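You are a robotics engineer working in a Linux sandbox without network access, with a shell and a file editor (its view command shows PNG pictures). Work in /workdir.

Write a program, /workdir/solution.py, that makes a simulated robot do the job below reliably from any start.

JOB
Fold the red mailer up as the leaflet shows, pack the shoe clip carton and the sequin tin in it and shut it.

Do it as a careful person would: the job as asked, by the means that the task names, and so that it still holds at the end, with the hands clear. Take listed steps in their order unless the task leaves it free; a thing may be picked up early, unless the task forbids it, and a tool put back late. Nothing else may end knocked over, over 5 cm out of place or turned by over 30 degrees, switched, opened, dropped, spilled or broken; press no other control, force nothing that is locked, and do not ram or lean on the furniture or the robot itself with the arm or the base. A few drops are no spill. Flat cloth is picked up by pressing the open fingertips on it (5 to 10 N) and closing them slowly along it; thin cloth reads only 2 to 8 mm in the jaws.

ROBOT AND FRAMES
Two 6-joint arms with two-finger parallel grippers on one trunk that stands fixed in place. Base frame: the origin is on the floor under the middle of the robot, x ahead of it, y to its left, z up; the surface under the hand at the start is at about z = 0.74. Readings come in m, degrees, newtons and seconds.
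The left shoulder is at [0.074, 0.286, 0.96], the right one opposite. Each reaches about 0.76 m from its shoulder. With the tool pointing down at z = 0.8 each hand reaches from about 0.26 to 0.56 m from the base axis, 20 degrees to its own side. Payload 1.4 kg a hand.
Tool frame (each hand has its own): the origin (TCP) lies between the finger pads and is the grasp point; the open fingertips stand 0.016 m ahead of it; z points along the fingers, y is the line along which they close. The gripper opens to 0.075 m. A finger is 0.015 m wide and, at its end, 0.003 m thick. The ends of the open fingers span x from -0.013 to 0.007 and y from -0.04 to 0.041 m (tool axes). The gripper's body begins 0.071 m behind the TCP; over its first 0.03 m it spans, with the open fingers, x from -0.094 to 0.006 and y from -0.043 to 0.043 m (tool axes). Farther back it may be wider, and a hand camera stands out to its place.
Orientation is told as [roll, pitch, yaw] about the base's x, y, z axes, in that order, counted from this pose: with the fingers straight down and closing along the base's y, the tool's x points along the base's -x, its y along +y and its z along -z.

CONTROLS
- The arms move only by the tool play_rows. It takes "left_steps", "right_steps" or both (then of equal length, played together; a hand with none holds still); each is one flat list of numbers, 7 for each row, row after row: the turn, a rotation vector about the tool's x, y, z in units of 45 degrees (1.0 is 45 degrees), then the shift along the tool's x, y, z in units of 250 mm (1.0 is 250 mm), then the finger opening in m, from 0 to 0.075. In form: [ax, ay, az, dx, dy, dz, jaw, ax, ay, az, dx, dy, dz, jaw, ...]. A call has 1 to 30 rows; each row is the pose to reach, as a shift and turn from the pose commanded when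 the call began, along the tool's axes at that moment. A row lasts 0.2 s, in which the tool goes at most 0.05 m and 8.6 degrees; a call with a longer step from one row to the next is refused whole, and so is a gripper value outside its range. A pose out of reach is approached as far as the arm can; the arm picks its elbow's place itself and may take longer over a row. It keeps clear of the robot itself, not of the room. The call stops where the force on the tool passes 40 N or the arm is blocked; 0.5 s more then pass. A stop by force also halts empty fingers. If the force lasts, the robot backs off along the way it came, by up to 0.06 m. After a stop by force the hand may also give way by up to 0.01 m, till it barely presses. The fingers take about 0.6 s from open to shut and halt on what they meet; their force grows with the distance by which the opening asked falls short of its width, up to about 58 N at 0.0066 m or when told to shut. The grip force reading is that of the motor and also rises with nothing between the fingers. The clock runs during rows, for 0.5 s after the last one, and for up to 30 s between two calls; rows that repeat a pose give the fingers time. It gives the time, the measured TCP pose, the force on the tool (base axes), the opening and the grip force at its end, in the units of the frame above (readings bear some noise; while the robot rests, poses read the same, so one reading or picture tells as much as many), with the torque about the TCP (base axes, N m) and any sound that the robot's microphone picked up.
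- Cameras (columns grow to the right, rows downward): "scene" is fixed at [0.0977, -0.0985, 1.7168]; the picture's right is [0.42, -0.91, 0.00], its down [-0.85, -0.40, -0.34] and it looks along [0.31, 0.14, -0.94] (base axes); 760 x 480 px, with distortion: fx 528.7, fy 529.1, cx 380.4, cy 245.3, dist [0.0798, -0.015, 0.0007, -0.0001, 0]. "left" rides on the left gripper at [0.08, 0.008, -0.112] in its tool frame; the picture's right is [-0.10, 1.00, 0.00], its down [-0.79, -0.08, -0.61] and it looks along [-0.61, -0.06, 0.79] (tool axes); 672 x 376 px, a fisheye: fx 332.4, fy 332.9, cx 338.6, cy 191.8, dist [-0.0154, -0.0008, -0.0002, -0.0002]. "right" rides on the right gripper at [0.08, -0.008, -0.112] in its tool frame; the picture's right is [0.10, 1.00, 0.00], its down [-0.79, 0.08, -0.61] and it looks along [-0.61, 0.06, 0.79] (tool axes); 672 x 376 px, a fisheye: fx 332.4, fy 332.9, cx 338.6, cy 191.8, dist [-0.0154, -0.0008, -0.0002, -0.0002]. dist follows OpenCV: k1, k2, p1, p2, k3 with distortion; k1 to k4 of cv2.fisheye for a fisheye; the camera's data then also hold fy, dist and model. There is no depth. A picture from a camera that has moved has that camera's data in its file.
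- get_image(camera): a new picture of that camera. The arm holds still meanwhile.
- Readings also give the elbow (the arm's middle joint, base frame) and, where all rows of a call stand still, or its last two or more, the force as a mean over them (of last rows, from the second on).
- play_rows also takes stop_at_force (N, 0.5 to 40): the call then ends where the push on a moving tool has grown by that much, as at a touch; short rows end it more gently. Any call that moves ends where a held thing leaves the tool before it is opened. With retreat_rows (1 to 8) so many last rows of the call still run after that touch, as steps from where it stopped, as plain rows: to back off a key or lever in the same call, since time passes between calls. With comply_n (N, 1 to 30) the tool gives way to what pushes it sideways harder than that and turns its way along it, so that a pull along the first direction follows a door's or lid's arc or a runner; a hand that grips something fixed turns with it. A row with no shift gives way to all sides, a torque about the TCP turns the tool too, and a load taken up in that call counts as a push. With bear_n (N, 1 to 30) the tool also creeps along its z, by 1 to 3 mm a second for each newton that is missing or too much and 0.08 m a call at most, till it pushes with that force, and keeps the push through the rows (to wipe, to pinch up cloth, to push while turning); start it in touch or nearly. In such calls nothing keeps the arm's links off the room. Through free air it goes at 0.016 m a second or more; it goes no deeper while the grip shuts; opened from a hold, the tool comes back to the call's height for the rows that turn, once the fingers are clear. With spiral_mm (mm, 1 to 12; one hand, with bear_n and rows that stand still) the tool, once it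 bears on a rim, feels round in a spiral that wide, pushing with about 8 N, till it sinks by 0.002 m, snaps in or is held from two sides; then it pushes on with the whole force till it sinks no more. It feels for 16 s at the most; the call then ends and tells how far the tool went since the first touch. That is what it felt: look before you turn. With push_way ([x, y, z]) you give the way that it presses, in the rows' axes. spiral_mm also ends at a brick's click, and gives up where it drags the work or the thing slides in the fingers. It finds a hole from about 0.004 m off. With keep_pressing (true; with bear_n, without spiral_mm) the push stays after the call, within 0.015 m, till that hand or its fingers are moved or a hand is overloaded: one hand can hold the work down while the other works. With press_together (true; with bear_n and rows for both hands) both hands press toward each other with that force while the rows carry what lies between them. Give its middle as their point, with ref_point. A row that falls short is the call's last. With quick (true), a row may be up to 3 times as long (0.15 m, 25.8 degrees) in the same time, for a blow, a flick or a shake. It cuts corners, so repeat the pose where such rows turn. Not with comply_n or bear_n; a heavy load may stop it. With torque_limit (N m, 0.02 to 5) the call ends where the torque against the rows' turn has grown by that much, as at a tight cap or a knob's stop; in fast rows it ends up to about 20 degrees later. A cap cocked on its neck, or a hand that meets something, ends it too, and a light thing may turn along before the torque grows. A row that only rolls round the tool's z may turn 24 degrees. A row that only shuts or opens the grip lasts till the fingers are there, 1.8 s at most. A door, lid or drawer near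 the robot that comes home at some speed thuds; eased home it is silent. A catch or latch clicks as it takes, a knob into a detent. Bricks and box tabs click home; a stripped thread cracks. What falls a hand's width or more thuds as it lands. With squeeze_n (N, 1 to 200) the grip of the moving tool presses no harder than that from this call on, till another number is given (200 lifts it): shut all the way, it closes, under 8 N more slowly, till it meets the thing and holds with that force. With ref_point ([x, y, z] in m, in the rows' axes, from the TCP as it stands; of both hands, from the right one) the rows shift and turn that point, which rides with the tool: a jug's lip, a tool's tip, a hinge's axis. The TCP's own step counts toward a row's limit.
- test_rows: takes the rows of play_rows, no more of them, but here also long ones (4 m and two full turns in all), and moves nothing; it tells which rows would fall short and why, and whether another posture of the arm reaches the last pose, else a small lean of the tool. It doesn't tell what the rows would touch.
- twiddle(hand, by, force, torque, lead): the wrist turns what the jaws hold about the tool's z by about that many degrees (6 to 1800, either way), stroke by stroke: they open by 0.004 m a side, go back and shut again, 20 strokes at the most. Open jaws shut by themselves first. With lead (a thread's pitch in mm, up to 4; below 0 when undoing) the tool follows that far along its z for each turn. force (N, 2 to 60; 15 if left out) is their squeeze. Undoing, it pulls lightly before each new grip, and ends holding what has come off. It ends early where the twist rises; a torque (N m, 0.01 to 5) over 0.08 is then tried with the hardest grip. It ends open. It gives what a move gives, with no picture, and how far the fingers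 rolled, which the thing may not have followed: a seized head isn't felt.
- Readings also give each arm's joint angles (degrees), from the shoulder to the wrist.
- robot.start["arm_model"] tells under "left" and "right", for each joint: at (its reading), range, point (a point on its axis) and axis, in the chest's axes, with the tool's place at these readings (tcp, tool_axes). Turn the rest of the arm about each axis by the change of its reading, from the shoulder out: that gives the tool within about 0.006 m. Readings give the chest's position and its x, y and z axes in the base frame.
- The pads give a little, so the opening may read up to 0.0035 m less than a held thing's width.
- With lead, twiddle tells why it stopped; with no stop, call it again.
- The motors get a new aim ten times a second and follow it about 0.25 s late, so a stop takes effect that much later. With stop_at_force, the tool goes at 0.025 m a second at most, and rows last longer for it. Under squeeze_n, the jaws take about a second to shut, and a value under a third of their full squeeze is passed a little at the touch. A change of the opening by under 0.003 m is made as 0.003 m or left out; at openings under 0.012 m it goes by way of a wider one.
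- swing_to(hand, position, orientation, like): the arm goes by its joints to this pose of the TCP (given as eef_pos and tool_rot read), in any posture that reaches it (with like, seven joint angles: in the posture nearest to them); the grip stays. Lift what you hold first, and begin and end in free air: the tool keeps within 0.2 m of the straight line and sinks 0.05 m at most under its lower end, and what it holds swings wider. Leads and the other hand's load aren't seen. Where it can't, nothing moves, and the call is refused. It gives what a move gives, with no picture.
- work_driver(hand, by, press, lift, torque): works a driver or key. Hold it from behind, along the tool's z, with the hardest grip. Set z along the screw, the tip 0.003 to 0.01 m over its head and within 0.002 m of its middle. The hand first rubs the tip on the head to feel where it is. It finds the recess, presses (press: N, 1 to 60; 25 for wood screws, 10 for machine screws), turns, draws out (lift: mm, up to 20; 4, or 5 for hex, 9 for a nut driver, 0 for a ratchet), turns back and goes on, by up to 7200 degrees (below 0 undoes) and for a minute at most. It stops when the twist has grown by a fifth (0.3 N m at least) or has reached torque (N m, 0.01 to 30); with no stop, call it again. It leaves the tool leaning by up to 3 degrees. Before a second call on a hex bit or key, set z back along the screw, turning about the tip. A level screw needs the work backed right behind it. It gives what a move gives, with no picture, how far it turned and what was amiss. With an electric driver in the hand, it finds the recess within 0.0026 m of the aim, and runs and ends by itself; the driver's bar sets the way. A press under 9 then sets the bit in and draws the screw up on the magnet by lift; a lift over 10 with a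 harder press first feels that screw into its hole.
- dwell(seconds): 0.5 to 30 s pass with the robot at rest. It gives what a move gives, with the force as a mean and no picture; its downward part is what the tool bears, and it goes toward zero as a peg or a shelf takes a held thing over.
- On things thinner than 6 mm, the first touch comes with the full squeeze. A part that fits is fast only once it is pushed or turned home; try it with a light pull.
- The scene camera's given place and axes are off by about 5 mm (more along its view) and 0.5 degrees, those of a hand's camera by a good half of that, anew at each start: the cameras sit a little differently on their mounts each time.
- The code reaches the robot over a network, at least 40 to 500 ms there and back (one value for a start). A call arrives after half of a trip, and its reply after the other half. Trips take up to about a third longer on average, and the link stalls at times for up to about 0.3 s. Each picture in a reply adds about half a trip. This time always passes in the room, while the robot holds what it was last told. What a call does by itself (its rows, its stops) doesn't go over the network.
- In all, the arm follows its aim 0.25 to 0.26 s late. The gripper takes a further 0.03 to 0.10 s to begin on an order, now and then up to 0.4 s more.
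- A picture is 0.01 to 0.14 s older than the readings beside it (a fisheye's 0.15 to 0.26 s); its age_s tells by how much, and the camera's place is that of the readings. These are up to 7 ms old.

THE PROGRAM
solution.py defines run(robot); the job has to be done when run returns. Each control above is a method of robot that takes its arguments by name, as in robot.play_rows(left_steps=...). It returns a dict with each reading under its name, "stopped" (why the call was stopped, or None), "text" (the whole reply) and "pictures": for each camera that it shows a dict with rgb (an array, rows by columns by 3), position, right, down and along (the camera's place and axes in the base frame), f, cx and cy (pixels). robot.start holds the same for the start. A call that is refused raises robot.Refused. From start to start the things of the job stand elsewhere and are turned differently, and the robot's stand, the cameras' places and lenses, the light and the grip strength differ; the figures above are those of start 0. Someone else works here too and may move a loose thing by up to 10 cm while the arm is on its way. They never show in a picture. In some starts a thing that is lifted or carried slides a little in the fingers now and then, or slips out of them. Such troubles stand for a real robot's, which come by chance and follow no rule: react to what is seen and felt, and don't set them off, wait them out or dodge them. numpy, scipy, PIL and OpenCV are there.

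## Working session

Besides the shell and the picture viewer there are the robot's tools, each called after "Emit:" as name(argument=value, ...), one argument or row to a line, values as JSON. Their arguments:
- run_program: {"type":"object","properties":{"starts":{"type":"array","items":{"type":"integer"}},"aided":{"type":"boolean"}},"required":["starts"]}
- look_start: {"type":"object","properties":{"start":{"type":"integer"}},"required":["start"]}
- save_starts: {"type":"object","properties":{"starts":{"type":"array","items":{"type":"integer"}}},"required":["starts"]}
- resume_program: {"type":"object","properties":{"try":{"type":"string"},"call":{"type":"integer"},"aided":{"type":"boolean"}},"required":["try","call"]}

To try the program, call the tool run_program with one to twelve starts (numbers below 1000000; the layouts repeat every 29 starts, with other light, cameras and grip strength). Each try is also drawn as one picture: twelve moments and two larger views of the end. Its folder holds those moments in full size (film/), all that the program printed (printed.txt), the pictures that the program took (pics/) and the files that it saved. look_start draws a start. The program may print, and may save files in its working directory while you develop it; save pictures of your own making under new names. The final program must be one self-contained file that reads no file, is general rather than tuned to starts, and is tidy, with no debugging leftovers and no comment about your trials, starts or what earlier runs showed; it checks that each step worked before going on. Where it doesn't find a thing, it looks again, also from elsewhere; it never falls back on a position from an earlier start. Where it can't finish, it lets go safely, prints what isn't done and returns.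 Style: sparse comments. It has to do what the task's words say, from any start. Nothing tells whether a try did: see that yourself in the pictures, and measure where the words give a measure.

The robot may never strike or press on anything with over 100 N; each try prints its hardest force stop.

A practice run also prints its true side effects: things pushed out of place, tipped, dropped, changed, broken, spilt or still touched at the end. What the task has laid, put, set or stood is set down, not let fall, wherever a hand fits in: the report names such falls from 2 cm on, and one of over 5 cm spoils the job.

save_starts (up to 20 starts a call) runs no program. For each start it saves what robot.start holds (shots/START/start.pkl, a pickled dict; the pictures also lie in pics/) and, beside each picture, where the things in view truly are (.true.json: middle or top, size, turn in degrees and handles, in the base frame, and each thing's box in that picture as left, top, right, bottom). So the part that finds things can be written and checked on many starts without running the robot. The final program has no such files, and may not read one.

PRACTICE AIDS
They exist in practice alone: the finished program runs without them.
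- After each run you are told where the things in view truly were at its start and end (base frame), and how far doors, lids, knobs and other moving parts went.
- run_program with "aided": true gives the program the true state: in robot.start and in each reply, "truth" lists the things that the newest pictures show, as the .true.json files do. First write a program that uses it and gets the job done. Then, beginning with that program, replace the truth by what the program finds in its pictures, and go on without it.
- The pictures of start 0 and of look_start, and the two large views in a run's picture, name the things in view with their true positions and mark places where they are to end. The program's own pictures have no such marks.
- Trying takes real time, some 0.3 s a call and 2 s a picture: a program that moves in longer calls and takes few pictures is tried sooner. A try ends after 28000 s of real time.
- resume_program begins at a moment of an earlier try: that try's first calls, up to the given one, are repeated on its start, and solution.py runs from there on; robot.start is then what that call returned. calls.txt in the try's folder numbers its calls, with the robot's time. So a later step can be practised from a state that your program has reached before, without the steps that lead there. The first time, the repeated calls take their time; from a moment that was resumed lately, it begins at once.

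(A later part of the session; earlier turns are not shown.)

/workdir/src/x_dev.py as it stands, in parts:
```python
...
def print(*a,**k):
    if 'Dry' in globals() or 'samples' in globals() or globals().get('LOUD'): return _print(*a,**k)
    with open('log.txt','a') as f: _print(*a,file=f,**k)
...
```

View /workdir/runs/104_start128/film.png

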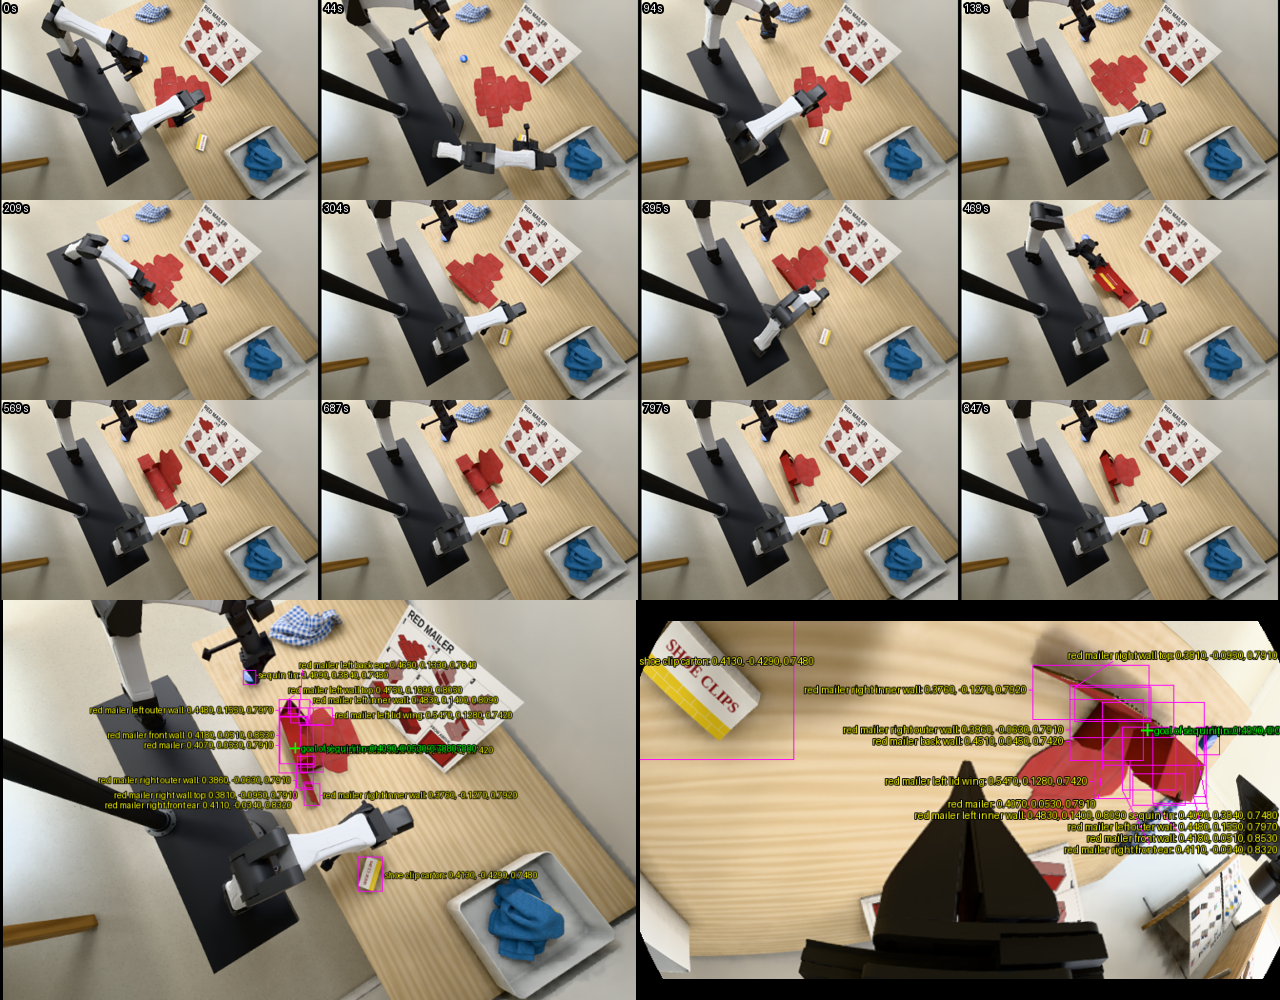

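```bash
cd /workdir && for s in 128 130 131 129 133; do echo "== $s"; python - <<EOF
L=[l.split() for l in open('runs/104_start$s/calls.txt') if l[0].isdigit() or l.strip()[0].isdigit()]
t=[float(l[1]) for l in L]
seq=''
# find first lock: pattern dwell after play then long run of play_rows
best=None
for i in range(250,len(L)-30):
    if L[i][3]=='dwell' and all(l[3]=='play_rows' for l in L[i+1:i+22]): best=i; break
print(' '.join('%s:%s%.1f'%(L[j][0],L[j][3][0],t[j]-t[j-1]) for j in range(best-4,min(best+42,len(L)))))
EOF
done; for s in 31 34; do echo == $s; awk '/ steady r/&&!a{a=1} a&&/ (steady|roll_side|pinch_side|release|park|inspect|wait)/{print; if(/inspect/) exit}' runs/103_start$s/log.txt | cut -c1-130; done
```

```text
== 128
358:g0.3 359:p5.4 360:p1.9 361:p2.0 362:d1.2 363:p1.2 364:p2.6 365:p2.2 366:p1.4 367:p1.3 368:p1.8 369:p1.6 370:p1.8 371:p1.9 372:p2.6 373:p1.5 374:p1.6 375:p1.9 376:p1.8 377:p1.9 378:p2.6 379:p4.6 380:p1.9 381:p1.5 382:p1.5 383:p1.5 384:p1.6 385:p1.6 386:p2.1 387:p3.6 388:p4.7 389:p1.4 390:g0.2 391:g0.4 392:g0.3 393:p7.8 394:p2.6 395:g0.2 396:g0.3 397:g0.3 398:s7.2 399:s0.9 400:p2.6 401:p2.5 402:g0.3 403:g0.3
== 130
== 131
== 129
348:g0.2 349:p5.4 350:p1.8 351:p2.3 352:d1.1 353:p1.2 354:p2.5 355:p2.0 356:p1.2 357:p1.3 358:p1.6 359:p1.4 360:p1.7 361:p1.8 362:p2.5 363:p1.4 364:p1.4 365:p1.0 366:p1.6 367:p1.7 368:p2.6 369:p4.8 370:p2.1 371:p1.9 372:p1.4 373:p1.5 374:p2.0 375:p3.0 376:p4.5 377:p1.2 378:g0.1 379:g0.2 380:g0.1 381:p7.7 382:p1.4 383:p1.0 384:p0.8 385:p1.0 386:p1.9 387:d1.1 388:p1.4 389:p1.0 390:p1.0 391:g0.1 392:p5.9 393:p1.0
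== 133
352:g0.2 353:p5.2 354:p2.1 355:p1.8 356:d1.1 357:p1.6 358:p2.4 359:p2.1 360:p1.2 361:p1.3 362:p1.8 363:p1.5 364:p1.7 365:p1.2 366:p2.6 367:p1.4 368:p1.6 369:p1.0 370:p1.7 371:p1.9 372:p2.4 373:p4.6 374:p1.6 375:p1.4 376:p1.5 377:p1.4 378:p1.5 379:p1.4 380:p2.0 381:p3.5 382:p4.7 383:p1.3 384:g0.2 385:g0.1 386:g0.2 387:p7.4 388:p1.5 389:p1.0 390:p1.0 391:p0.8 392:p1.9 393:d1.1 394:d1.1 395:p1.3 396:p1.2 397:p1.0
== 31
#361 steady r[43 89 47]e[0 1 0] w2.2 | rbe89 box[445 -7 1 0] 
#365 roll_side l[-13 150 69]e[0 -3 1] | lo58 
#366 roll_side l[-12 125 76]e[-2 -2 0] | lo71 rbe91 
#367 roll_side l[-12 95 78]e[-2 0 -1] | lbe88 lo86 lt4 li22 box[443 -9 3 0] 
#368 roll_side l[-12 78 74]e[-1 1 -1] | lfe106 lbe96 lo93 lt11 li33 rbe93 box[441 -10 4 0] 
#369 roll_side l[-13 73 68]e[0 1 0] | lt27 li42 
#370 roll_side l[-15 69 59]e[1 0 -1] | lfe104 lt51 li46 
#371 roll_side l[-17 70 49]e[-2 -2 -4] | lfe89 lbe88 lo86 lt68 li57 
#372 roll_side r[25 85 39]e[0 3 -1] w2.2 | ba89 lt65 li61 
#373 roll_side l[-18 74 36]e[-3 -3 -5] | lbe89 lo88 lt79 li69 
#374 roll_side l[-18 82 25]e[-3 -3 -2] w9.5 | lo90 lt68 li111 
#375 pinch_side l[-17 83 21]e[-2 -5 -1] | li101 box[443 -10 3 0] 
#376 pinch_side l[-17 83 21]e[-2 -2 -2] | li112 
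#378 release r[13 85 77]e[5 -1 3] | rbe82 
#380 pinch_side l[-17 85 21]e[-2 -3 0] w9.2 | lt71 li110 
#381 pinch_side l[-17 86 21]e[0 -4 0] w11.2 | lt72 li108 
#382 pinch_side l[-17 87 21]e[1 -7 0] w13.4 | lt74 li106 box[446 -13 2 0] 
#383 pinch_side l[-17 89 21]e[2 -11 -1] w16.0 | lt77 li103 box[447 -17 2 0] 
#384 pinch_side l[-17 90 21]e[2 -11 -1] w19.0 |  
#385 pinch_side l[-17 91 21]e[2 -11 -1] w22.4 | lt79 li101 
#386 pinch_side l[-17 91 21]e[4 1 10] | lt74 li105 box[447 -10 0 0] 
#387 pinch_side l[-37 83 72]e[1 -1 0] |  box[446 -7 0 0] 
#392 inspect see0.95 t2  off[-5.3  3.6  0. ] lt+11 li-10 |  
== 34
#383 steady r[43 90 47]e[0 -1 0] w2.2 | rbe89 box[444 -2 3 0] 
#387 roll_side l[-13 153 68]e[0 -1 0] | lo56 
#388 roll_side l[-12 126 76]e[-2 -1 -1] | lo71 
#389 roll_side l[-12 95 78]e[-2 1 -1] | lbe88 lo87 lt4 li19 rbe92 box[442 -4 4 0] 
#390 roll_side l[-12 78 74]e[-3 2 -2] | lfe110 lbe97 lo93 lt14 li32 box[440 -5 6 1] 
#391 roll_side l[-13 73 68]e[-2 2 -2] | lfe114 lt36 li34 
#392 roll_side l[-15 69 59]e[0 0 -2] | lfe108 lbe100 lt62 
#393 roll_side l[-17 70 49]e[-4 -4 -3] | lfe89 lbe92 lo88 lt70 li51 
#394 roll_side r[25 85 39]e[-1 1 -1] w2.2 | ba89 lbe89 lo86 lt68 li60 
#395 roll_side l[-18 74 36]e[-5 -2 -5] | lo88 lt79 li69 
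#396 roll_side l[-18 82 25]e[-5 -5 -4] | lt74 li97 
#397 pinch_side l[-17 83 21]e[-2 -4 0] | li95 box[443 -4 4 0] 
#398 pinch_side l[-17 83 21]e[-1 0 -1] | lo90 lt68 li112 
#400 release r[13 85 77]e[4 -1 4] | rbe81 
#402 pinch_side l[-17 85 21]e[-2 -2 0] w9.2 | lt71 li109 
#403 pinch_side l[-17 86 21]e[-1 -3 -1] w11.5 | lt73 li107 
#404 pinch_side l[-17 87 21]e[0 -5 -1] w13.9 | lt75 li105 box[446 -6 3 0] 
#406 pinch_side l[-17 90 21]e[0 -5 -1] w20.1 | lt78 li103 
#408 pinch_side l[-17 91 21]e[1 4 6] | ba86 lt74 li105 box[446 -2 1 0] 
#409 pinch_side l[-37 83 72]e[2 -1 0] |  box[445 0 1 0] 
#414 inspect see0.94 t2  off[-4.  -0.4  0.9] lt+13 li-10 |  Traceback (most recent call last):
  File "<stdin>", line 8, in <module>
TypeError: unsupported operand type(s) for -: 'NoneType' and 'int'
Traceback (most recent call last):
  File "<stdin>", line 8, in <module>
TypeError: unsupported operand type(s) for -: 'NoneType' and 'int'
```

```bash
cd /workdir && wc src/* && cat src/d_fold.py
```

```text
  343  2125 15662 src/a_core.py
  444  3120 23341 src/b_vis.py
  291  1760 13433 src/c_job.py
  368  2425 18397 src/d_fold.py
  320  1904 15833 src/e_pack.py
   14    48   430 src/f_run.py
  116   589  7771 src/x_dev.py
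 1896 11971 94867 total


class Folder(Hands):
    """From the flat blank to the open box."""

    def __init__(self, robot):
        super().__init__(robot)
        self.locked = set()

    def survey(self):
        """Find the flat blank."""
        belief = self.belief
        for arm in self.arms:
            self.anchor(arm)
        for x, y, back in VANTAGES:
            self.go({arm: [self.fixed(arm, vec(x, y, 200), hand(0, back, 5), OPEN)] for arm in self.arms}, 36, hold=2)
            views = [self.shoot(arm) for arm in (None, *self.arms)]
            found = [belief.search([view], reach=100) for view in views]
            areas = [view.overlap(unfold(x[:3], x[3:])) for view, x in zip(views, found)]
            if max(areas) > 35e3:
                belief.reset(belief.PLACE, found[np.argmax(areas)][:3], [15, 15, 4])
                return
        raise Failed('the mailer is nowhere to be seen')

    def calibrate(self, *poses):
        """Learn the arms' and cameras' errors from pictures of the flat blank."""
        belief = self.belief
        x, y = np.clip(belief.place[:2], [360, -90], [440, 90])
        for u, v, height, yaw, lean, toward in poses:
            paths = {}
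            for arm in self.arms:
                w = self.fixed(arm, vec(x + u, y * arm.side + v, height), stance(yaw, lean, toward), OPEN)
                paths[arm] = [To(w.p + 10 * Z, w.R, OPEN), To(w.p, step=5)]
            self.go(paths, hold=2)
            for arm in self.arms:
                self.learn(arm)
            for view in [self.shoot(arm) for arm in self.arms]:
                belief.absorb(view)
        belief.absorb(self.shoot(None))

    def near(self, goal, by):
        return np.abs((self.belief.place - goal) * [1, 1, 3]).max() < by

    def drag(self, goal):
        """Slide the blank to another place under two fingertips."""
        def touch(arm, place):
            p = vec(place[0], place[1] * arm.side, 3) + rot(Z, place[2] * arm.side) @ (118 * Y)
            return self.fixed(arm, p, hand(-20, np.interp(p[0], [270, 380, 500], [-18, 6, 18]), 16), 0)

        def shape(arm, t):
            w, way = touch(arm, start + (goal - start) * t / length), touch(arm, goal).p - touch(arm, start).p
            return To(w.p, w.R, 0, 2.4 * way / max(np.linalg.norm(way), 10) - 6 * Z), np.eye(3), {}

        for arm in self.arms:
            w = touch(arm, self.belief.place)
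            self.travel(arm, To(w.p + 45 * Z, w.R, 0), hold=1)
        self.look(*self.arms)
        start = self.belief.place.copy()
        length = np.linalg.norm((goal - start) * [1, 1, 2])
        self.go({arm: [To(w.p + 9 * Z, w.R, step=10), To(w.p, step=4), To(load=-6 * Z)]
                 for arm in self.arms for w in [touch(arm, start)]}, hold=1)
        stops = [*np.linspace(0, length, int(length // 35) + 2), length, length]
        self.sweep({arm: partial(shape, arm) for arm in self.arms}, stops, limit=vec(2.5, 2.5, 0))
        self.go({arm: self.lift_off(arm, 40) for arm in self.arms})
        self.belief.reset(self.belief.PLACE, goal, [6, 6, 3])

    def prise_front(self, arm):
        self.prise(arm, (-51.5, 40), -X, 58.5, hand(-90), 19)
        self.expect(arm, {'front': 16})

    def lift_front(self, holder):
        """Get a finger under the front wall's edge and push the wall up."""
        pusher, R = self.other(holder), hand(-92, 23, 46)

        def shape(t):
            r, over = keyed(t, (66, 58.5, 13), (92, 44, 0))
            moment, skew = keyed(t, (14, 340, 35), (36, 300, 25), (70, 280, 8), (90, 280, -10), (108, 280, -20))
            moment *= np.clip((t - rest) / 22, 0, 1)
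            T = rot(Y, t)
            edge = vec(-51.5, 55, CARD / 2) + T @ [-r, 0, -CARD / 2]
            tip = edge + min(over, (edge[2] - 11) / -R[2, 2]) * R[:, 2]
            return To(tip + 25 * R[:, 1], R, 50, moment / r * T @ [sin(skew) / cos(skew), 0, 1]), T, {'front': t}

        self.hold(holder, 12, 15, hand(-30, -16, 38), 0, 19)
        rest = self.angle(pusher, 'front')
        w, = unloaded(shape, rest)
        self.travel(pusher, To(w.p + [0, 10, 45], R, OPEN), hold=2)
        self.look(pusher)
        self.go({pusher: [To(w.p + [-11, 0, 22], jaw=50), To(w.p + [-10, 0, 0], step=5)]})
        self.settle(pusher)
        self.sweep({pusher: shape}, beyond(rest, 25, 38, 55, 72, 86, 95), limit=1.5)
        self.go({pusher: unloaded(shape, 90, 72, 48)}, 12)
        self.expect(holder, {'front': 50})
        self.go({pusher: [behind(self.aim(pusher), 50)], holder: self.lift_off(holder)})

    def prise_wing(self, arm):
        self.prise(arm, (170, 77.2), Y, 49.3, hand(0, 34, 0), 16)
        self.expect(arm, {'left wing': 16})

    def lift_back(self, lifter):
        """Get a finger under the wing and raise the back wall by the lid."""
        holder, rest = self.other(lifter), self.angle(lifter, 'back')

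        def shape(t):
            r, v, sweep, toe, jaw, moment = keyed(
                t, (0, 114, 92, -17, -21, 75, 340), (12, 111, 78, -12, -22, 75, 340), (30, 106, 60, -2, -23, 75, 340),
                (45, 104, 58, 8, -19, 70, 320), (70, 104, 58, 20, -6, 50, 270), (90, 104, 58, 24, 4, 40, 270))
            T = rot(Y, -t)
            R = aimed(slant(T, sweep, toe), -rot(Y, -min(t, 21 + 0.7 * t))[:, 2])
            tip = np.maximum(vec(51.5, v, CARD / 2) + T @ [r, 0, -CARD / 2], [-99, 0, 3])
            moment *= np.clip((t - rest) / 12, 0, 1)
            return To(tip - jaw / 2 * R[:, 1], R, jaw, moment / r * T[:, 2]), T, {'back': t}

        def beside(t):
            w, = unloaded(shape, t)
            return To(w.p - (1.3 * t + 62) * w.R[:, 2] * [1, 1, min(t / 20, 1)], w.R, w.jaw)

        self.hold(holder, -3, 45, hand(-92, 2, 24), 0, 20)
        start = max(rest - 12, 0)
        w = beside(start)
        self.travel(lifter, To(w.p + 25 * Z, w.R, w.jaw))
        self.go({lifter: [To(w.p + 5 * Z)]}, 8)
        self.settle(lifter)
        self.go({lifter: [w, *unloaded(shape, start)]}, 8)
        self.sweep({lifter: shape}, beyond(start, 15, 35, 55, 78), limit=1.5)
        self.wait(2)
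        self.expect(holder, {'back': 38})
        self.go({lifter: unloaded(shape, 70, 55, 42, 30) + [beside(30)]}, 16)
        self.go({holder: self.lift_off(holder)})

    def bend(self, wall, arm):
        """Take a wall by its ear and bend it well over. The hand bears straight down, so nothing slides."""
        name, (ahead, end) = 'left %s ear' % wall, (1, 142) if wall == 'back' else (-1, 150)
        rest, ear = self.angle(arm, wall), self.angle(arm, name)

        def shape(t, moment=0, push=9, toe=None):
            toe = np.interp(t, [40, 55, 90, 120, 140, 150], [24, 14, 0, -8, -18, -26]) if toe is None else toe
            T = rot(Y, -ahead * t) @ rot(X, toe)
            tip = vec(51.5 * ahead, 85, CARD / 2) + T @ [28 * ahead, 26, 0]
            couple = np.cross(vec(51.5 * ahead, 70, 0) - tip, -push * Z) - ahead * moment * Y
            return To(tip, T @ rot(Y, 90 * ahead) @ hand(-90, 0, 54), load=np.r_[-push * Z, couple])

        at, rest = shape(rest, toe=ear).p, max(rest, 54) if wall == 'front' else rest
        w = shape(rest)
        self.travel(arm, behind(To(at, w.R, 40), 50))
        self.go({arm: [To(at)]}, 10, hold=1)
        self.settle(arm, within=2)
        self.demand(1 < self.shut(arm, 50) < 6, 'the ear is not between the fingers')
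        self.go({arm: [w]}, 6)
        for angles in np.linspace(rest + 8, 100, 6), np.linspace(108, end, 5):
            self.go({arm: [shape(t, np.interp(t, [rest, rest + 25, 130, 142], [0, 290, 290, 400])) for t in angles]}, 8)
        self.wait(3)
        self.go({arm: [shape(t, (t - end + 62) * 3.5) for t in np.linspace(end - 10, end - 60, 6)]}, 12)
        self.expect(arm, {wall: end - 64, name: 0, **({'left wing': 1} if wall == 'back' else {})})
        self.release(arm)

    def grip_front(self, arm):
        lean = max(90 - self.angle(arm, 'front'), 0)
        at = vec(-51.5 - 46 * sin(lean), 38, 46)
        self.travel(arm, To(at + 34 * Z, hand(-90, lean, 54), 45))
        self.go({arm: [To(at)]}, 12, hold=1)
        self.settle(arm)
        self.demand(self.shut(arm, 25) < 6, 'the front wall is not between the fingers')

    def carry(self, arm, goal):
        """Slide the mailer to another place by the wall in the hand."""
        w = self.aim(arm)
        self.belief.reset(self.belief.PLACE, goal, [4, 4, 2])
        self.go({arm: [To(w.p + Z, w.R, load=0 * Z)]}, 8, hold=1)
        self.go({arm: [To(w.p, load=-3 * Z)]}, 8, hold=1)

    def release(self, arm, away=None):
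        w = self.aim(arm)
        self.go({arm: [To(load=0 * Z), To(jaw=35), To(), To(), behind(w, 45) if away is None else To(w.p + away)]}, 15)

    def shift(self, goal, arm):
        self.grip_front(arm)
        self.carry(arm, goal)
        self.release(arm)

    def bring(self, place, arm):
        """Slide the mailer to a place, by the front wall once that stands."""
        step = partial(self.shift, place) if self.angle(arm, 'front') > 74 else lambda arm: self.drag(place)
        self.repeat(step, arm, lambda: self.near(place, 14))

    def hold_front(self, arm, place):
        """Have the other hand bring the box to a place and hold it down there."""
        holder = self.other(arm)
        self.grip_front(holder)
        self.carry(holder, place)
        self.go({holder: [To(load=-10 * Z)]})
        self.look(arm)

    def ear(self, arm, wall):
        name, ahead = 'left %s ear' % wall, 1 if wall == 'back' else -1
        upright, rest = self.angle(arm, wall), self.angle(arm, name)
        ends = min(upright + 6, 88)
        stances = {'back': [(0, 0, 0, 57), (25, -10, 26, 56), (45, -40, 40, 48), (65, -72, 38, 48), (90, -82, 30, 48)],
                   'front': [(0, -90, 11, 43), (90, -90, 6, 47), (145, -90, -8, 48)]}[wall]

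        def shape(t, farther=0):
            # A push near the bottom edge turns the ear and leaves its wall standing.
            lean, height = keyed(t, (0, upright, 67), (50, ends, 70), (100, upright, 72), (146, upright - 3, 70))
            moment = np.interp(t - rest, [0, 15, 35, 80], [0, 60, 80, 80])
            return against(name, (height * ahead, 120 + farther), hand(*keyed(t, *stances)),
                           {wall: lean, name: t}, moment)

        w, T, _ = shape(rest)
        w = To(w.p - 8 * T[:, 2], w.R, 0)
        self.travel(arm, behind(w, 35))
        self.go({arm: [w]}, 10)
        self.sweep({arm: shape}, beyond(rest, 30, 60, 90, 120, 146), limit=1)
        self.wait(2)
        back = unloaded(lambda t: shape(t, 3), 135, 120, 100, 78)
        self.expect(arm, {name: 80})
        self.go({arm: back + [To(back[-1].p + 20 * Y), behind(To(back[-1].p + 20 * Y, back[-1].R), 20)]}, 14)

    def ears(self, arm):
        holder = self.other(arm)
        self.grip_front(holder)
        self.carry(holder, BOX_PLACE)
        for wall in 'back', 'front':
            if self.angle(arm, 'left %s ear' % wall) < EAR_IN:
                self.park(arm)
                self.look(arm, doubtful=['back'])
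                self.ear(arm, wall)
        self.park(arm)
        self.release(holder)

    def prise_side(self, arm):
        self.prise(arm, (-28, 147.3), Y, 64.1, hand(0, 18, 0), 18)
        self.expect(arm, {'left inner': 17})

    def steady(self, arm):
        """Hold the mailer down by its back ear. Returns the waypoints that then set the back wall upright."""
        def shape(t, ear=90):
            T = rot(Y, 90 - t)
            at = vec(51.5, 85, CARD / 2) + T @ [-28 * sin(ear), 28 * cos(ear), 37]
            moment = np.interp(t, [rest, 88], [0, 130])
            return To(at, T @ hand(0, 55, 0), load=np.r_[-8 * Z, (8 * (51.5 - at[0]) - moment) * Y])

        rest = min(self.angle(arm, 'back'), 87)
        w = shape(rest, self.angle(arm, 'left back ear'))
        self.travel(arm, To(w.p + [-12, 0, 36], w.R, 36))
        self.go({arm: [To(w.p)]}, 12, hold=1)
        self.demand(1 < self.shut(arm, 35) < 12, 'the ear is not between the fingers')
        self.go({arm: [To(load=-4 * Z), shape(rest) if arm.width < 6 else To(load=-7 * Z)]}, 8)
        return [shape(t) for t in np.linspace(rest, 88, 4)[1:]] if arm.width < 6 else [To()]

    def flap(self, outer, top, inner, reach):
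        """A point on the outside of the inner wall, the wall's axes (normal last) and the angles."""
        angles = {'left outer': outer, 'left top': top, 'left inner': inner}
        return *outside('left inner', (-18, 154.1 + reach), angles), angles

    def raise_side(self, arm):
        rest = [self.angle(arm, 'left ' + name) for name in ('outer', 'top', 'inner')]

        def shape(t):
            bend = np.interp(t, [0, 30], [0, 11])
            tip, T, angles = self.flap(rest[0] + t, rest[1] + bend, rest[2] + bend, 38)
            R = hand(0, 0, np.interp(t, [0, 40, 80], [69, 62, 52]))
            return To(tip - 25 * R[:, 1], R, 50, np.interp(t, [0, 30], [0, 2]) * T[:, 2]), T, angles

        self.hold(self.other(arm), -8, 37, hand(-90, 15, 11), 0, 14)
        R = hand(0, 0, 69)
        self.travel(arm, To(vec(-18, 222, 25) - 25 * R[:, 1], R, 50))
        self.go({arm: [To(vec(-18, 222, 8) - 25 * R[:, 1])]}, 6)
        self.settle(arm)
        self.go({arm: [To(vec(-18, 220, 3.3) - 25 * R[:, 1]), To(vec(-18, 192, 3.8) - 25 * R[:, 1])]}, 6)
        self.sweep({arm: shape}, [0, 15, 35, 60, 80], limit=1)
        back = unloaded(shape, 65, 50, 35, 20)
        self.expect(arm, {'left outer': 35, 'left top': rest[1] + 2, 'left inner': rest[2] + 2}, 6)
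        self.go({arm: back + [behind(back[-1], 35)]}, 16)
        self.go({self.other(arm): self.lift_off(self.other(arm), 30)})

    def stand_side(self, arm):
        """Where the flap is bent over already, the outer finger stands the wall up and the other passes over the flap."""
        rest = self.angle(arm, 'left outer')

        def shape(t):
            outer, out, jaw = keyed(t, (20, 20, 69, OPEN), (45, 45, 53, OPEN), (65, 65, 38, OPEN), (90, 90, 38, 68),
                                    (115, 90, 34, 50))
            angles, R = {'left outer': outer}, hand(0, 22, out)
            tip, T = outside('left outer', (-14, 138), angles)
            return To(tip - jaw / 2 * R[:, 1], R, jaw, np.interp(t - rest, [0, 40], [0, 3.8]) * T[:, 2]), T, angles

        w, T, _ = shape(rest)
        w = To(w.p - 8 * T[:, 2], w.R, OPEN)
        self.travel(arm, behind(w, 40))
        self.go({arm: [w]}, 10)
        self.sweep({arm: shape}, beyond(rest, 65, 90, 115), limit=1)

    def roll_side(self, arm, upright):
        rest = [self.angle(arm, 'left ' + name) for name in ('outer', 'top', 'inner')]
        bent = min(rest[1] + rest[2], 60)
        start = rest[0] + bent

        def shape(t):
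            outer = np.interp(t, [start, start + 50, 115 + bent], [rest[0], rest[0] + 28, 90]) if t < 180 else 90
            fold = t - outer
            tip, T, angles = self.flap(outer, fold / 2, fold / 2, 37)
            out, back = keyed(t, (60, 52, 10), (130, 50, 18), (155, 30, 22), (180, 18, 24), (210, 7, 24), (260, 0, 22))
            R = hand(0, back, out)
            tip = tip + np.interp(t, [150, 220], [3, 0]) * R[:, 1] + 6 * sin(back) * max(0, -T[2, 2]) * Z
            jaw = np.clip((91 - tip[1]) / R[1, 1], 12, 50) if t > 180 else 50
            push = np.interp(t, [start, start + 50], [0, 2]) + np.interp(t - bent, [115, 145], [0, 2.5])
            return To(tip + jaw / 2 * R[:, 1], R, jaw, push * T[:, 2] if t < 180 else -4 * Z), T, angles

        if bent < 60:
            w, T, _ = shape(start)
            self.travel(arm, To(w.p - 22 * T[:, 2], w.R, 50))
            self.sweep({arm: shape}, [start, start + 25] + [t for t in range(105, 186, 20) if t > start + 35], limit=1.5)
        else:
            self.stand_side(arm)
        self.sweep({arm: shape}, [185, 205], limit=0)
        self.go({self.other(arm): upright}, 8, hold=1)
        self.expect(arm, {'back': 88})
        self.sweep({arm: shape}, [205, 230, 260], limit=0, sliding=True)

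    def pinch_side(self, arm):
        """Squeeze the double wall together and roll the grip inward, which levers the tab down into its slot."""
        def rolled(angle):
            return vec(-17, 83 + 20 * sin(angle), 21), rot(X, angle) @ hand(0, 21)

        self.go({arm: [To(*rolled(0), 18, 0 * Z)]}, 6, sliding=True)
        for angle in 0, -5, 2, -5, 0:
            self.go({arm: [To(*rolled(angle), 8.8)]}, 6, hold=4, sliding=True, squeeze_n=200)
            if arm.width < 11.5:
                break
        self.demand(arm.width < 11.5, 'the inner wall does not go home')
        self.go({arm: [To(*rolled(0), 0, -8 * Z)]}, 6, hold=4, sliding=True, squeeze_n=26)
        self.expect(arm, {'left outer': 90, 'left top': 84, 'left inner': 95, 'left front ear': 90, 'left back ear': 90}, 1)
        self.release(self.other(arm), vec(-12, 0, 38))
        self.park(self.other(arm))
        for angle in range(5, 26, 4):
            clicked = 'click' in self.heard
            self.go({arm: [To(*rolled(angle), load=vec(0, 0, -10, 750, 0, 0))]}, 6, hold=2, sliding=True)
            if clicked:
                break
        self.go({arm: [To(load=vec(0, 0, -4, 500, 0, 0)), To(), To(jaw=arm.width + 14, load=vec(0, 0, 0, 400, 0, 0))]},
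                hold=3, sliding=True)
        self.go({arm: [To(*rolled(0), 40, 0 * Z), To(), behind(To(*rolled(0)), 55)]}, 12)

    def click_side(self, arm, force):
        """Press on the top of the double wall, so that its tab clicks home."""
        self.travel(arm, To(vec(-4, 81, 82), hand(-90, 10, 3), 0))
        self.go({arm: [To(vec(-4, 81, 70))]}, 6)
        self.settle(arm)
        self.go({arm: [To(vec(-4, 81, 62))]}, 4)
        for push in 7, 14, force:
            self.go({arm: [To(load=-push * Z)]}, hold=2)
        self.wait(1.5)
        self.go({arm: self.lift_off(arm, 30)})

    def lock_side(self, place, arm):
        if self.angle(arm, 'left outer') < 80:
            self.heard = ''
            self.roll_side(arm, self.steady(self.other(arm)))
            self.pinch_side(arm)
            self.inspect(arm, ['left top', 'back'])
        if self.angle(arm, 'left outer') > 80:
            self.hold_front(arm, place)
            self.click_side(arm, 20)
            if 'click' not in self.heard:
                self.click_side(arm, 24)
            self.locked.add(arm)
            self.park(arm)
            self.release(self.other(arm))
```

```bash
cd /workdir && cat src/c_job.py
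```

```text
# Work on the mailer is written for the left arm in the mailer's own axes (u, v, height above
# the table) and mirrored for the right arm, so v always grows toward the arm's own side.
BLANK_PLACE = np.array([394.0, 0, 17])
FRONT_PLACE = np.array([434.0, 15, 3])
BACK_PLACE = np.array([421.0, 0, 11])
BOX_PLACE = np.array([432.0, 0, 0])
SIDE_PLACES = BOX_PLACE, BOX_PLACE + 42 * Y
CLOSING_PLACE = np.array([412.0, 0, 25])
VANTAGES = [(340, 240, 10), (410, 330, 0), (350, 150, 18), (330, 400, 18)]
TABLE_TOP = (430, 0), (200, 560)
MATCH = 0.33
WIDTHS = {'carton': 47, 'tin': 52}
EAR_IN = 68


def vec(*parts):
    return np.array(parts, float)


def sin(degrees):
    return np.sin(np.radians(degrees))


def cos(degrees):
    return np.cos(np.radians(degrees))


def keyed(t, *rows):
    rows = np.array(rows, float)
    return [np.interp(t, rows[:, 0], column) for column in rows.T[1:]]


def hand(yaw, back=0.0, out=0.0):
    """Tool axes, the wrist leaning back toward the robot and out toward the arm's own side."""
    return rot(Y, -back) @ rot(X, -out) @ stance(yaw)


def slant(T, sweep, toe):
    """A way in from the side, swept toward the crease of a panel with the axes T and toed in toward it."""
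    return T @ [-cos(toe) * sin(sweep), -cos(toe) * cos(sweep), sin(toe)]


def behind(w, by):
    return To(w.p - by * w.R[:, 2], w.R, w.jaw)


def unloaded(shape, *stops):
    return [To(w.p, w.R, w.jaw, 0 * Z) for w in (shape(t)[0] for t in stops)]


def beyond(rest, *stops):
    return [rest] + [t for t in stops if t > rest + 8]


def outside(name, point, angles):
    """A point on the outer face of a panel, and the panel's axes (normal last, pointing inward)."""
    T, t = unfold((0, 0, 0), [angles.get(crease, 0) for crease in CREASES])[name]
    return T @ [*point, -CARD / 2] + t - TABLE * Z, T


def against(name, point, R, angles, moment):
    """Shut fingers on the outside of a panel, turning it about its crease."""
    panel = PANELS[name]
    p, T = outside(name, point, angles)
    f = np.linspace(0, 1, 60)[:, None, None]
    skin = np.concatenate([(h[:4] * (1 - f) + h[4:8] * f).reshape(-1, 3) for h in hand_hulls(p, R, 0, 1)[3:]])
    skin = (skin - p) @ T + [*point, 0]
    over = (skin @ panel.normals.T < (panel.outline * panel.normals).sum(1)).all(1)
    lever = np.linalg.norm(np.cross(panel.axis, [*point, 0] - panel.pivot))
    return To(p - T[:, 2] * skin[over, 2].max(), R, 0, moment / lever * T[:, 2]), T, angles


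class Hands(Rig):
    """Moves in the mailer's axes."""

    def __init__(self, robot):
        super().__init__(robot)
        self.belief = Belief(self.arms)
        self.spots = {}

    def other(self, arm):
        return self.arms[arm is self.left]

    def axes(self, arm):
        return rot(Z, self.belief.place[2]) * [1, arm.side, 1]

    def world(self, arm, w):
        B, origin = self.axes(arm), np.r_[self.belief.place[:2], TABLE]
        return To(None if w.p is None else origin + B @ w.p, None if w.R is None else B @ w.R * [1, arm.side, 1], w.jaw,
                  None if w.load is None else np.r_[B @ w.load[:3], arm.side * B @ w.load[3:]], w.step)

    def aim(self, arm):
        B, origin = self.axes(arm), np.r_[self.belief.place[:2], TABLE]
        return To(B.T @ (arm.aim[0] - origin), B.T @ arm.aim[1] * [1, arm.side, 1])

    def fixed(self, arm, p, R, jaw=None):
        """A waypoint that is tied to the table, not to the mailer (mirrored all the same)."""
        turn = self.axes(arm).T * [1, arm.side, 1]
        return To(turn @ p - self.axes(arm).T @ [*self.belief.place[:2], 0], turn @ R, jaw)

    def crease(self, arm, name):
        return CREASES.index(name.replace('left', arm.name) if arm else name)

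    def angle(self, arm, name):
        return self.belief.angles[self.crease(arm, name)]

    def expect(self, arm, angles, spread=3.0):
        for name, angle in angles.items():
            self.belief.reset([self.belief.ANGLES.start + self.crease(arm, name)], angle, spread)

    def demand(self, condition, trouble):
        if not condition:
            raise Failed(trouble)

    def go(self, paths, step=30.0, hold=0, sliding=False, **options):
        """Where card is meant to slide between the fingers, the stop that this may cause is no failure."""
        paths = {arm: [self.world(arm, w) for w in path] for arm, path in paths.items()}
        self.demand(self.move(paths, step, hold, **options) or sliding, 'a move was cut short')

    def room(self, arm, postures, jaws):
        """For each posture, the least gap between the arm and everything else."""
        other = self.other(arm)
        read = np.array([arm.balls(q, jaw) for q, jaw in zip(postures, jaws)])
        P = np.array([arm.balls(q, jaw, True) for q, jaw in zip(postures, jaws)])
        x, y, z = np.moveaxis(P, -1, 0)
        beside = cdist(read.reshape(-1, 3), other.balls(other.q, other.width)) - BALLS[:, 5]
        trunk = read[..., 0] - np.where(np.abs(read[..., 1]) < 140, 184, 170) + 999 * (BALLS[:, 0] == 3)
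        gaps = [z - TABLE, trunk, beside.min(1).reshape(x.shape) - 10,
                np.maximum(z - TABLE - 260, 665 - x), np.max([z - TABLE - 100, 400 + y, 490 - x], 0)]
        for name, (R, t) in unfold(self.belief.place, self.belief.angles).items():
            panel, local = PANELS[name], (P - t) @ R
            beyond = (local @ panel.normals.T - (panel.outline * panel.normals).sum(1)).max(-1)
            gaps.append(np.hypot(beyond.clip(0), local[..., 2]) - CARD / 2)
        for spot in self.spots.values():
            gaps.append(np.maximum(np.hypot(x - spot[0], y - spot[1]) - 45, z - TABLE - 20))
        return (np.min(gaps, 0) - BALLS[:, 5]).min(1)

    def route(self, arm, goal, jaw):
        """Postures and openings that lead to a goal with room to spare."""
        ends, jaws = (arm.q, goal), (arm.jaw, jaw)
        tight, tips = self.room(arm, ends, jaws), [arm.pose(q) for q in ends]
        random, best = np.random.default_rng(0), (-np.inf,)
        for attempt in range(150):
            size = min(attempt, 25) * 6
            stops = [ends[0]]
            for q, (p, R) in zip(ends, tips):
                shift = random.uniform([-0.5, -0.3, 0, 0], [0.5, 1, 1, 0.7]) * size
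                via = arm.solve(p + shift[:3] * [1, arm.side, 1] - shift[3] * R[:, 2], R, q)[0]
                stops.append(via + random.normal(0, size / 1000, 6) * (attempt % 2))
            stops = np.clip(stops + [goal], arm.limits[:, 0] + 0.05, arm.limits[:, 1] - 0.05)
            legs = [np.linspace(a, b, int(np.ceil((np.abs(b - a) / [0.05, 0.05, 0.05, 0.1, 0.1, 0.12]).max())) + 1)[1:]
                    for a, b in zip(stops, stops[1:])]
            path = np.concatenate(legs + [[goal]])
            openings = np.where(np.arange(len(path)) < len(legs[0]) + len(legs[1]) // 2, *jaws)
            far = cdist([arm.forward(q)[0] for q in path], [arm.forward(q)[0] for q in ends])
            spare = (self.room(arm, path, openings) - (tight - 2 + far / 5).min(1).clip(None, 24)).min()
            best = max(best, (spare, -attempt, path, openings))
            if best[0] > -attempt / 20:
                break
        self.demand(best[0] > -12, 'no free way for the %s arm' % arm.name)
        return best[2:]

    def travel(self, arm, w, hold=0):
        if arm.adrift or np.linalg.norm(arm.pose()[0] - arm.aim[0]) > 15:
            self.anchor(arm)
        w = self.world(arm, w)
        goal, miss = arm.solve(w.p, w.R, HOME)
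        self.demand(miss < 25, 'a place is out of the %s arm\'s reach' % arm.name)
        path = [To(*arm.pose(q), jaw) for q, jaw in zip(*self.route(arm, goal, arm.jaw if w.jaw is None else w.jaw))]
        arm.slack = arm.usual
        self.demand(self.move({arm: path}, 36, hold), 'a move was cut short')

    def hold(self, arm, u, v, R, jaw, push):
        """Press the card down on the table."""
        self.travel(arm, To(vec(u, v, 25), R, jaw))
        self.go({arm: [To(vec(u, v, 10), step=8), To(vec(u, v, 3), step=4), To(load=-push * Z / 2), To(load=-push * Z)]}, hold=1)

    def lift_off(self, arm, height=20.0):
        """Waypoints that take a hand up from where it presses."""
        p = self.aim(arm).p
        return [To(load=0 * Z), To(p + 8 * Z, step=8), To(p + height * Z)]

    def park(self, *arms):
        for arm in arms or self.arms:
            self.travel(arm, self.fixed(arm, vec(390, 265, 135), hand(-10, 8, 24), 0), hold=1)

    def withdraw(self):
        """Let go and draw the hands back, the one that holds the mailer down last."""
        waiting = sorted(self.arms, key=lambda arm: -arm.load[2])
        for arm in waiting * 2:
            if arm in waiting and self.draw_back(arm):
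                waiting.remove(arm)

    def draw_back(self, arm):
        (p, R), whole = arm.pose(), True
        if arm.load.any() or self.room(arm, [arm.q], [arm.width])[0] < 15:
            jaw = min(arm.width + 20, OPEN) if arm.width > 1.2 else 0
            whole = self.move({arm: [To(p, R, load=0 * Z), To(jaw=jaw), To(), To(), To(p - 45 * R[:, 2] + 8 * Z)]}, 12)
        self.anchor(arm)
        return whole

    def recover(self, failure):
        print('Backing off: %s.' % failure)
        self.withdraw()

    def shoot(self, arm):
        """A picture from a hand's camera or, for None, from the scene camera."""
        name = arm.name if arm else 'scene'
        view = View(self.robot.get_image(camera=name)['pictures'][name], arm)
        self.belief.prepare(view)
        return view

    def see(self, arms, doubtful):
        doubtful = [CREASES[self.crease(arms[0], name)] for name in doubtful]
        return self.belief.fit([self.shoot(arm) for arm in arms], doubtful)

    def look(self, *arms, doubtful=()):
        before = self.belief.place.copy()
        self.demand(self.see(arms, doubtful), 'the mailer does not look as it should')
        self.demand(np.abs((self.belief.place - before) * [1, 1, 3]).max() < 35, 'the mailer has moved')

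    def inspect(self, arm, doubtful=()):
        """Look at the mailer from both sides and, where it does not fit, once more from higher up."""
        cameras = arm, self.other(arm), None
        self.park(*cameras[:2])
        if not self.see(cameras, doubtful):
            for other in self.arms:
                self.travel(other, self.fixed(other, vec(340, 220, 230), hand(-25, 10, 15), 0), hold=1)
            self.demand(self.see(cameras, [*doubtful, 'front', 'back', 'lid']), 'the mailer cannot be made out')

    def repeat(self, step, arm, done, doubtful=(), tries=5):
        """Do a step until the pictures show that it has worked."""
        for _ in range(tries):
            if done():
                return
            try:
                step(arm)
            except Failed as failure:
                self.recover(failure)
            self.inspect(arm, doubtful)
        self.demand(done(), 'it did not work in %d tries' % tries)

    def shut(self, arm, squeeze):
        self.go({arm: [To(jaw=0)]}, hold=5, squeeze_n=squeeze)
        for _ in range(4):
            width = arm.width
            self.wait()
            if width - arm.width < 0.5:
                break
        return arm.width

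    def sweep(self, shapes, stops, limit=2.0, **options):
        """Follow panels round their creases; what the fingertips lag behind is made up by a harder push."""
        extra = {arm: np.zeros(3) for arm in shapes}
        for start, end in zip(stops, stops[1:]):
            paths = {arm: [] for arm in shapes}
            for arm, shape in shapes.items():
                for t in np.linspace(start, end, int(abs(end - start) // 8) + 2)[1:]:
                    w, T, _ = shape(t)
                    w.load[:3] += T @ extra[arm]
                    paths[arm].append(w)
            self.go(paths, 10, **options)
            for arm, shape in shapes.items():
                self.demand(np.linalg.norm(arm.pose()[0] - arm.aim[0]) < 28, 'the card does not follow the %s hand' % arm.name)
                extra[arm] = np.clip(extra[arm] + 0.7 * (self.axes(arm) @ shape(end)[1]).T @ arm.lacking(), -limit, limit)

    def prise(self, arm, crease, way, length, R, push):
        """Pin the card at a crease with one finger, catch the flap's edge with the other and roll the hand to lift it."""
        def rolled(angle, width):
            T = rot(np.cross(way, Z), angle)
            half = width / 2 * T @ way
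            pin = vec(*crease, CARD + 6 * abs(R[2, 0])) - np.clip(width - length, 0, 5) * way
            return To(pin + half, T @ R, load=np.r_[-push * Z, np.cross(half, push * Z) * (1 if angle > 0 else 0.2)])

        wide = min(length + 11, OPEN)
        w = rolled(-2, wide)
        self.travel(arm, To(w.p + 45 * Z, w.R, OPEN))
        self.go({arm: [To(w.p + 30 * Z, step=12)]}, hold=2)
        self.look(arm)
        self.go({arm: [To(w.p + 7 * Z, w.R, wide)]}, 6)
        self.settle(arm)
        self.go({arm: [To(w.p, step=4), w]}, hold=1)
        self.go({arm: [To(rolled(-2, length + 5).p, jaw=length + gap) for gap in (6, 2, -7)]}, hold=4, squeeze_n=26)
        for angles in [7], [14], [21, 28, 35]:
            self.go({arm: [rolled(angle, max(arm.width + 3, length)) for angle in angles]}, 5)
        self.wait(3)
        w = rolled(35, length)
        self.go({arm: [To(load=w.load / 4), To(jaw=min(length + 4, OPEN), load=0 * Z), To(),
                       To(w.p - 15 * w.R[:, 2], step=8), To(w.p - 15 * w.R[:, 2] + 20 * Z)]})
```

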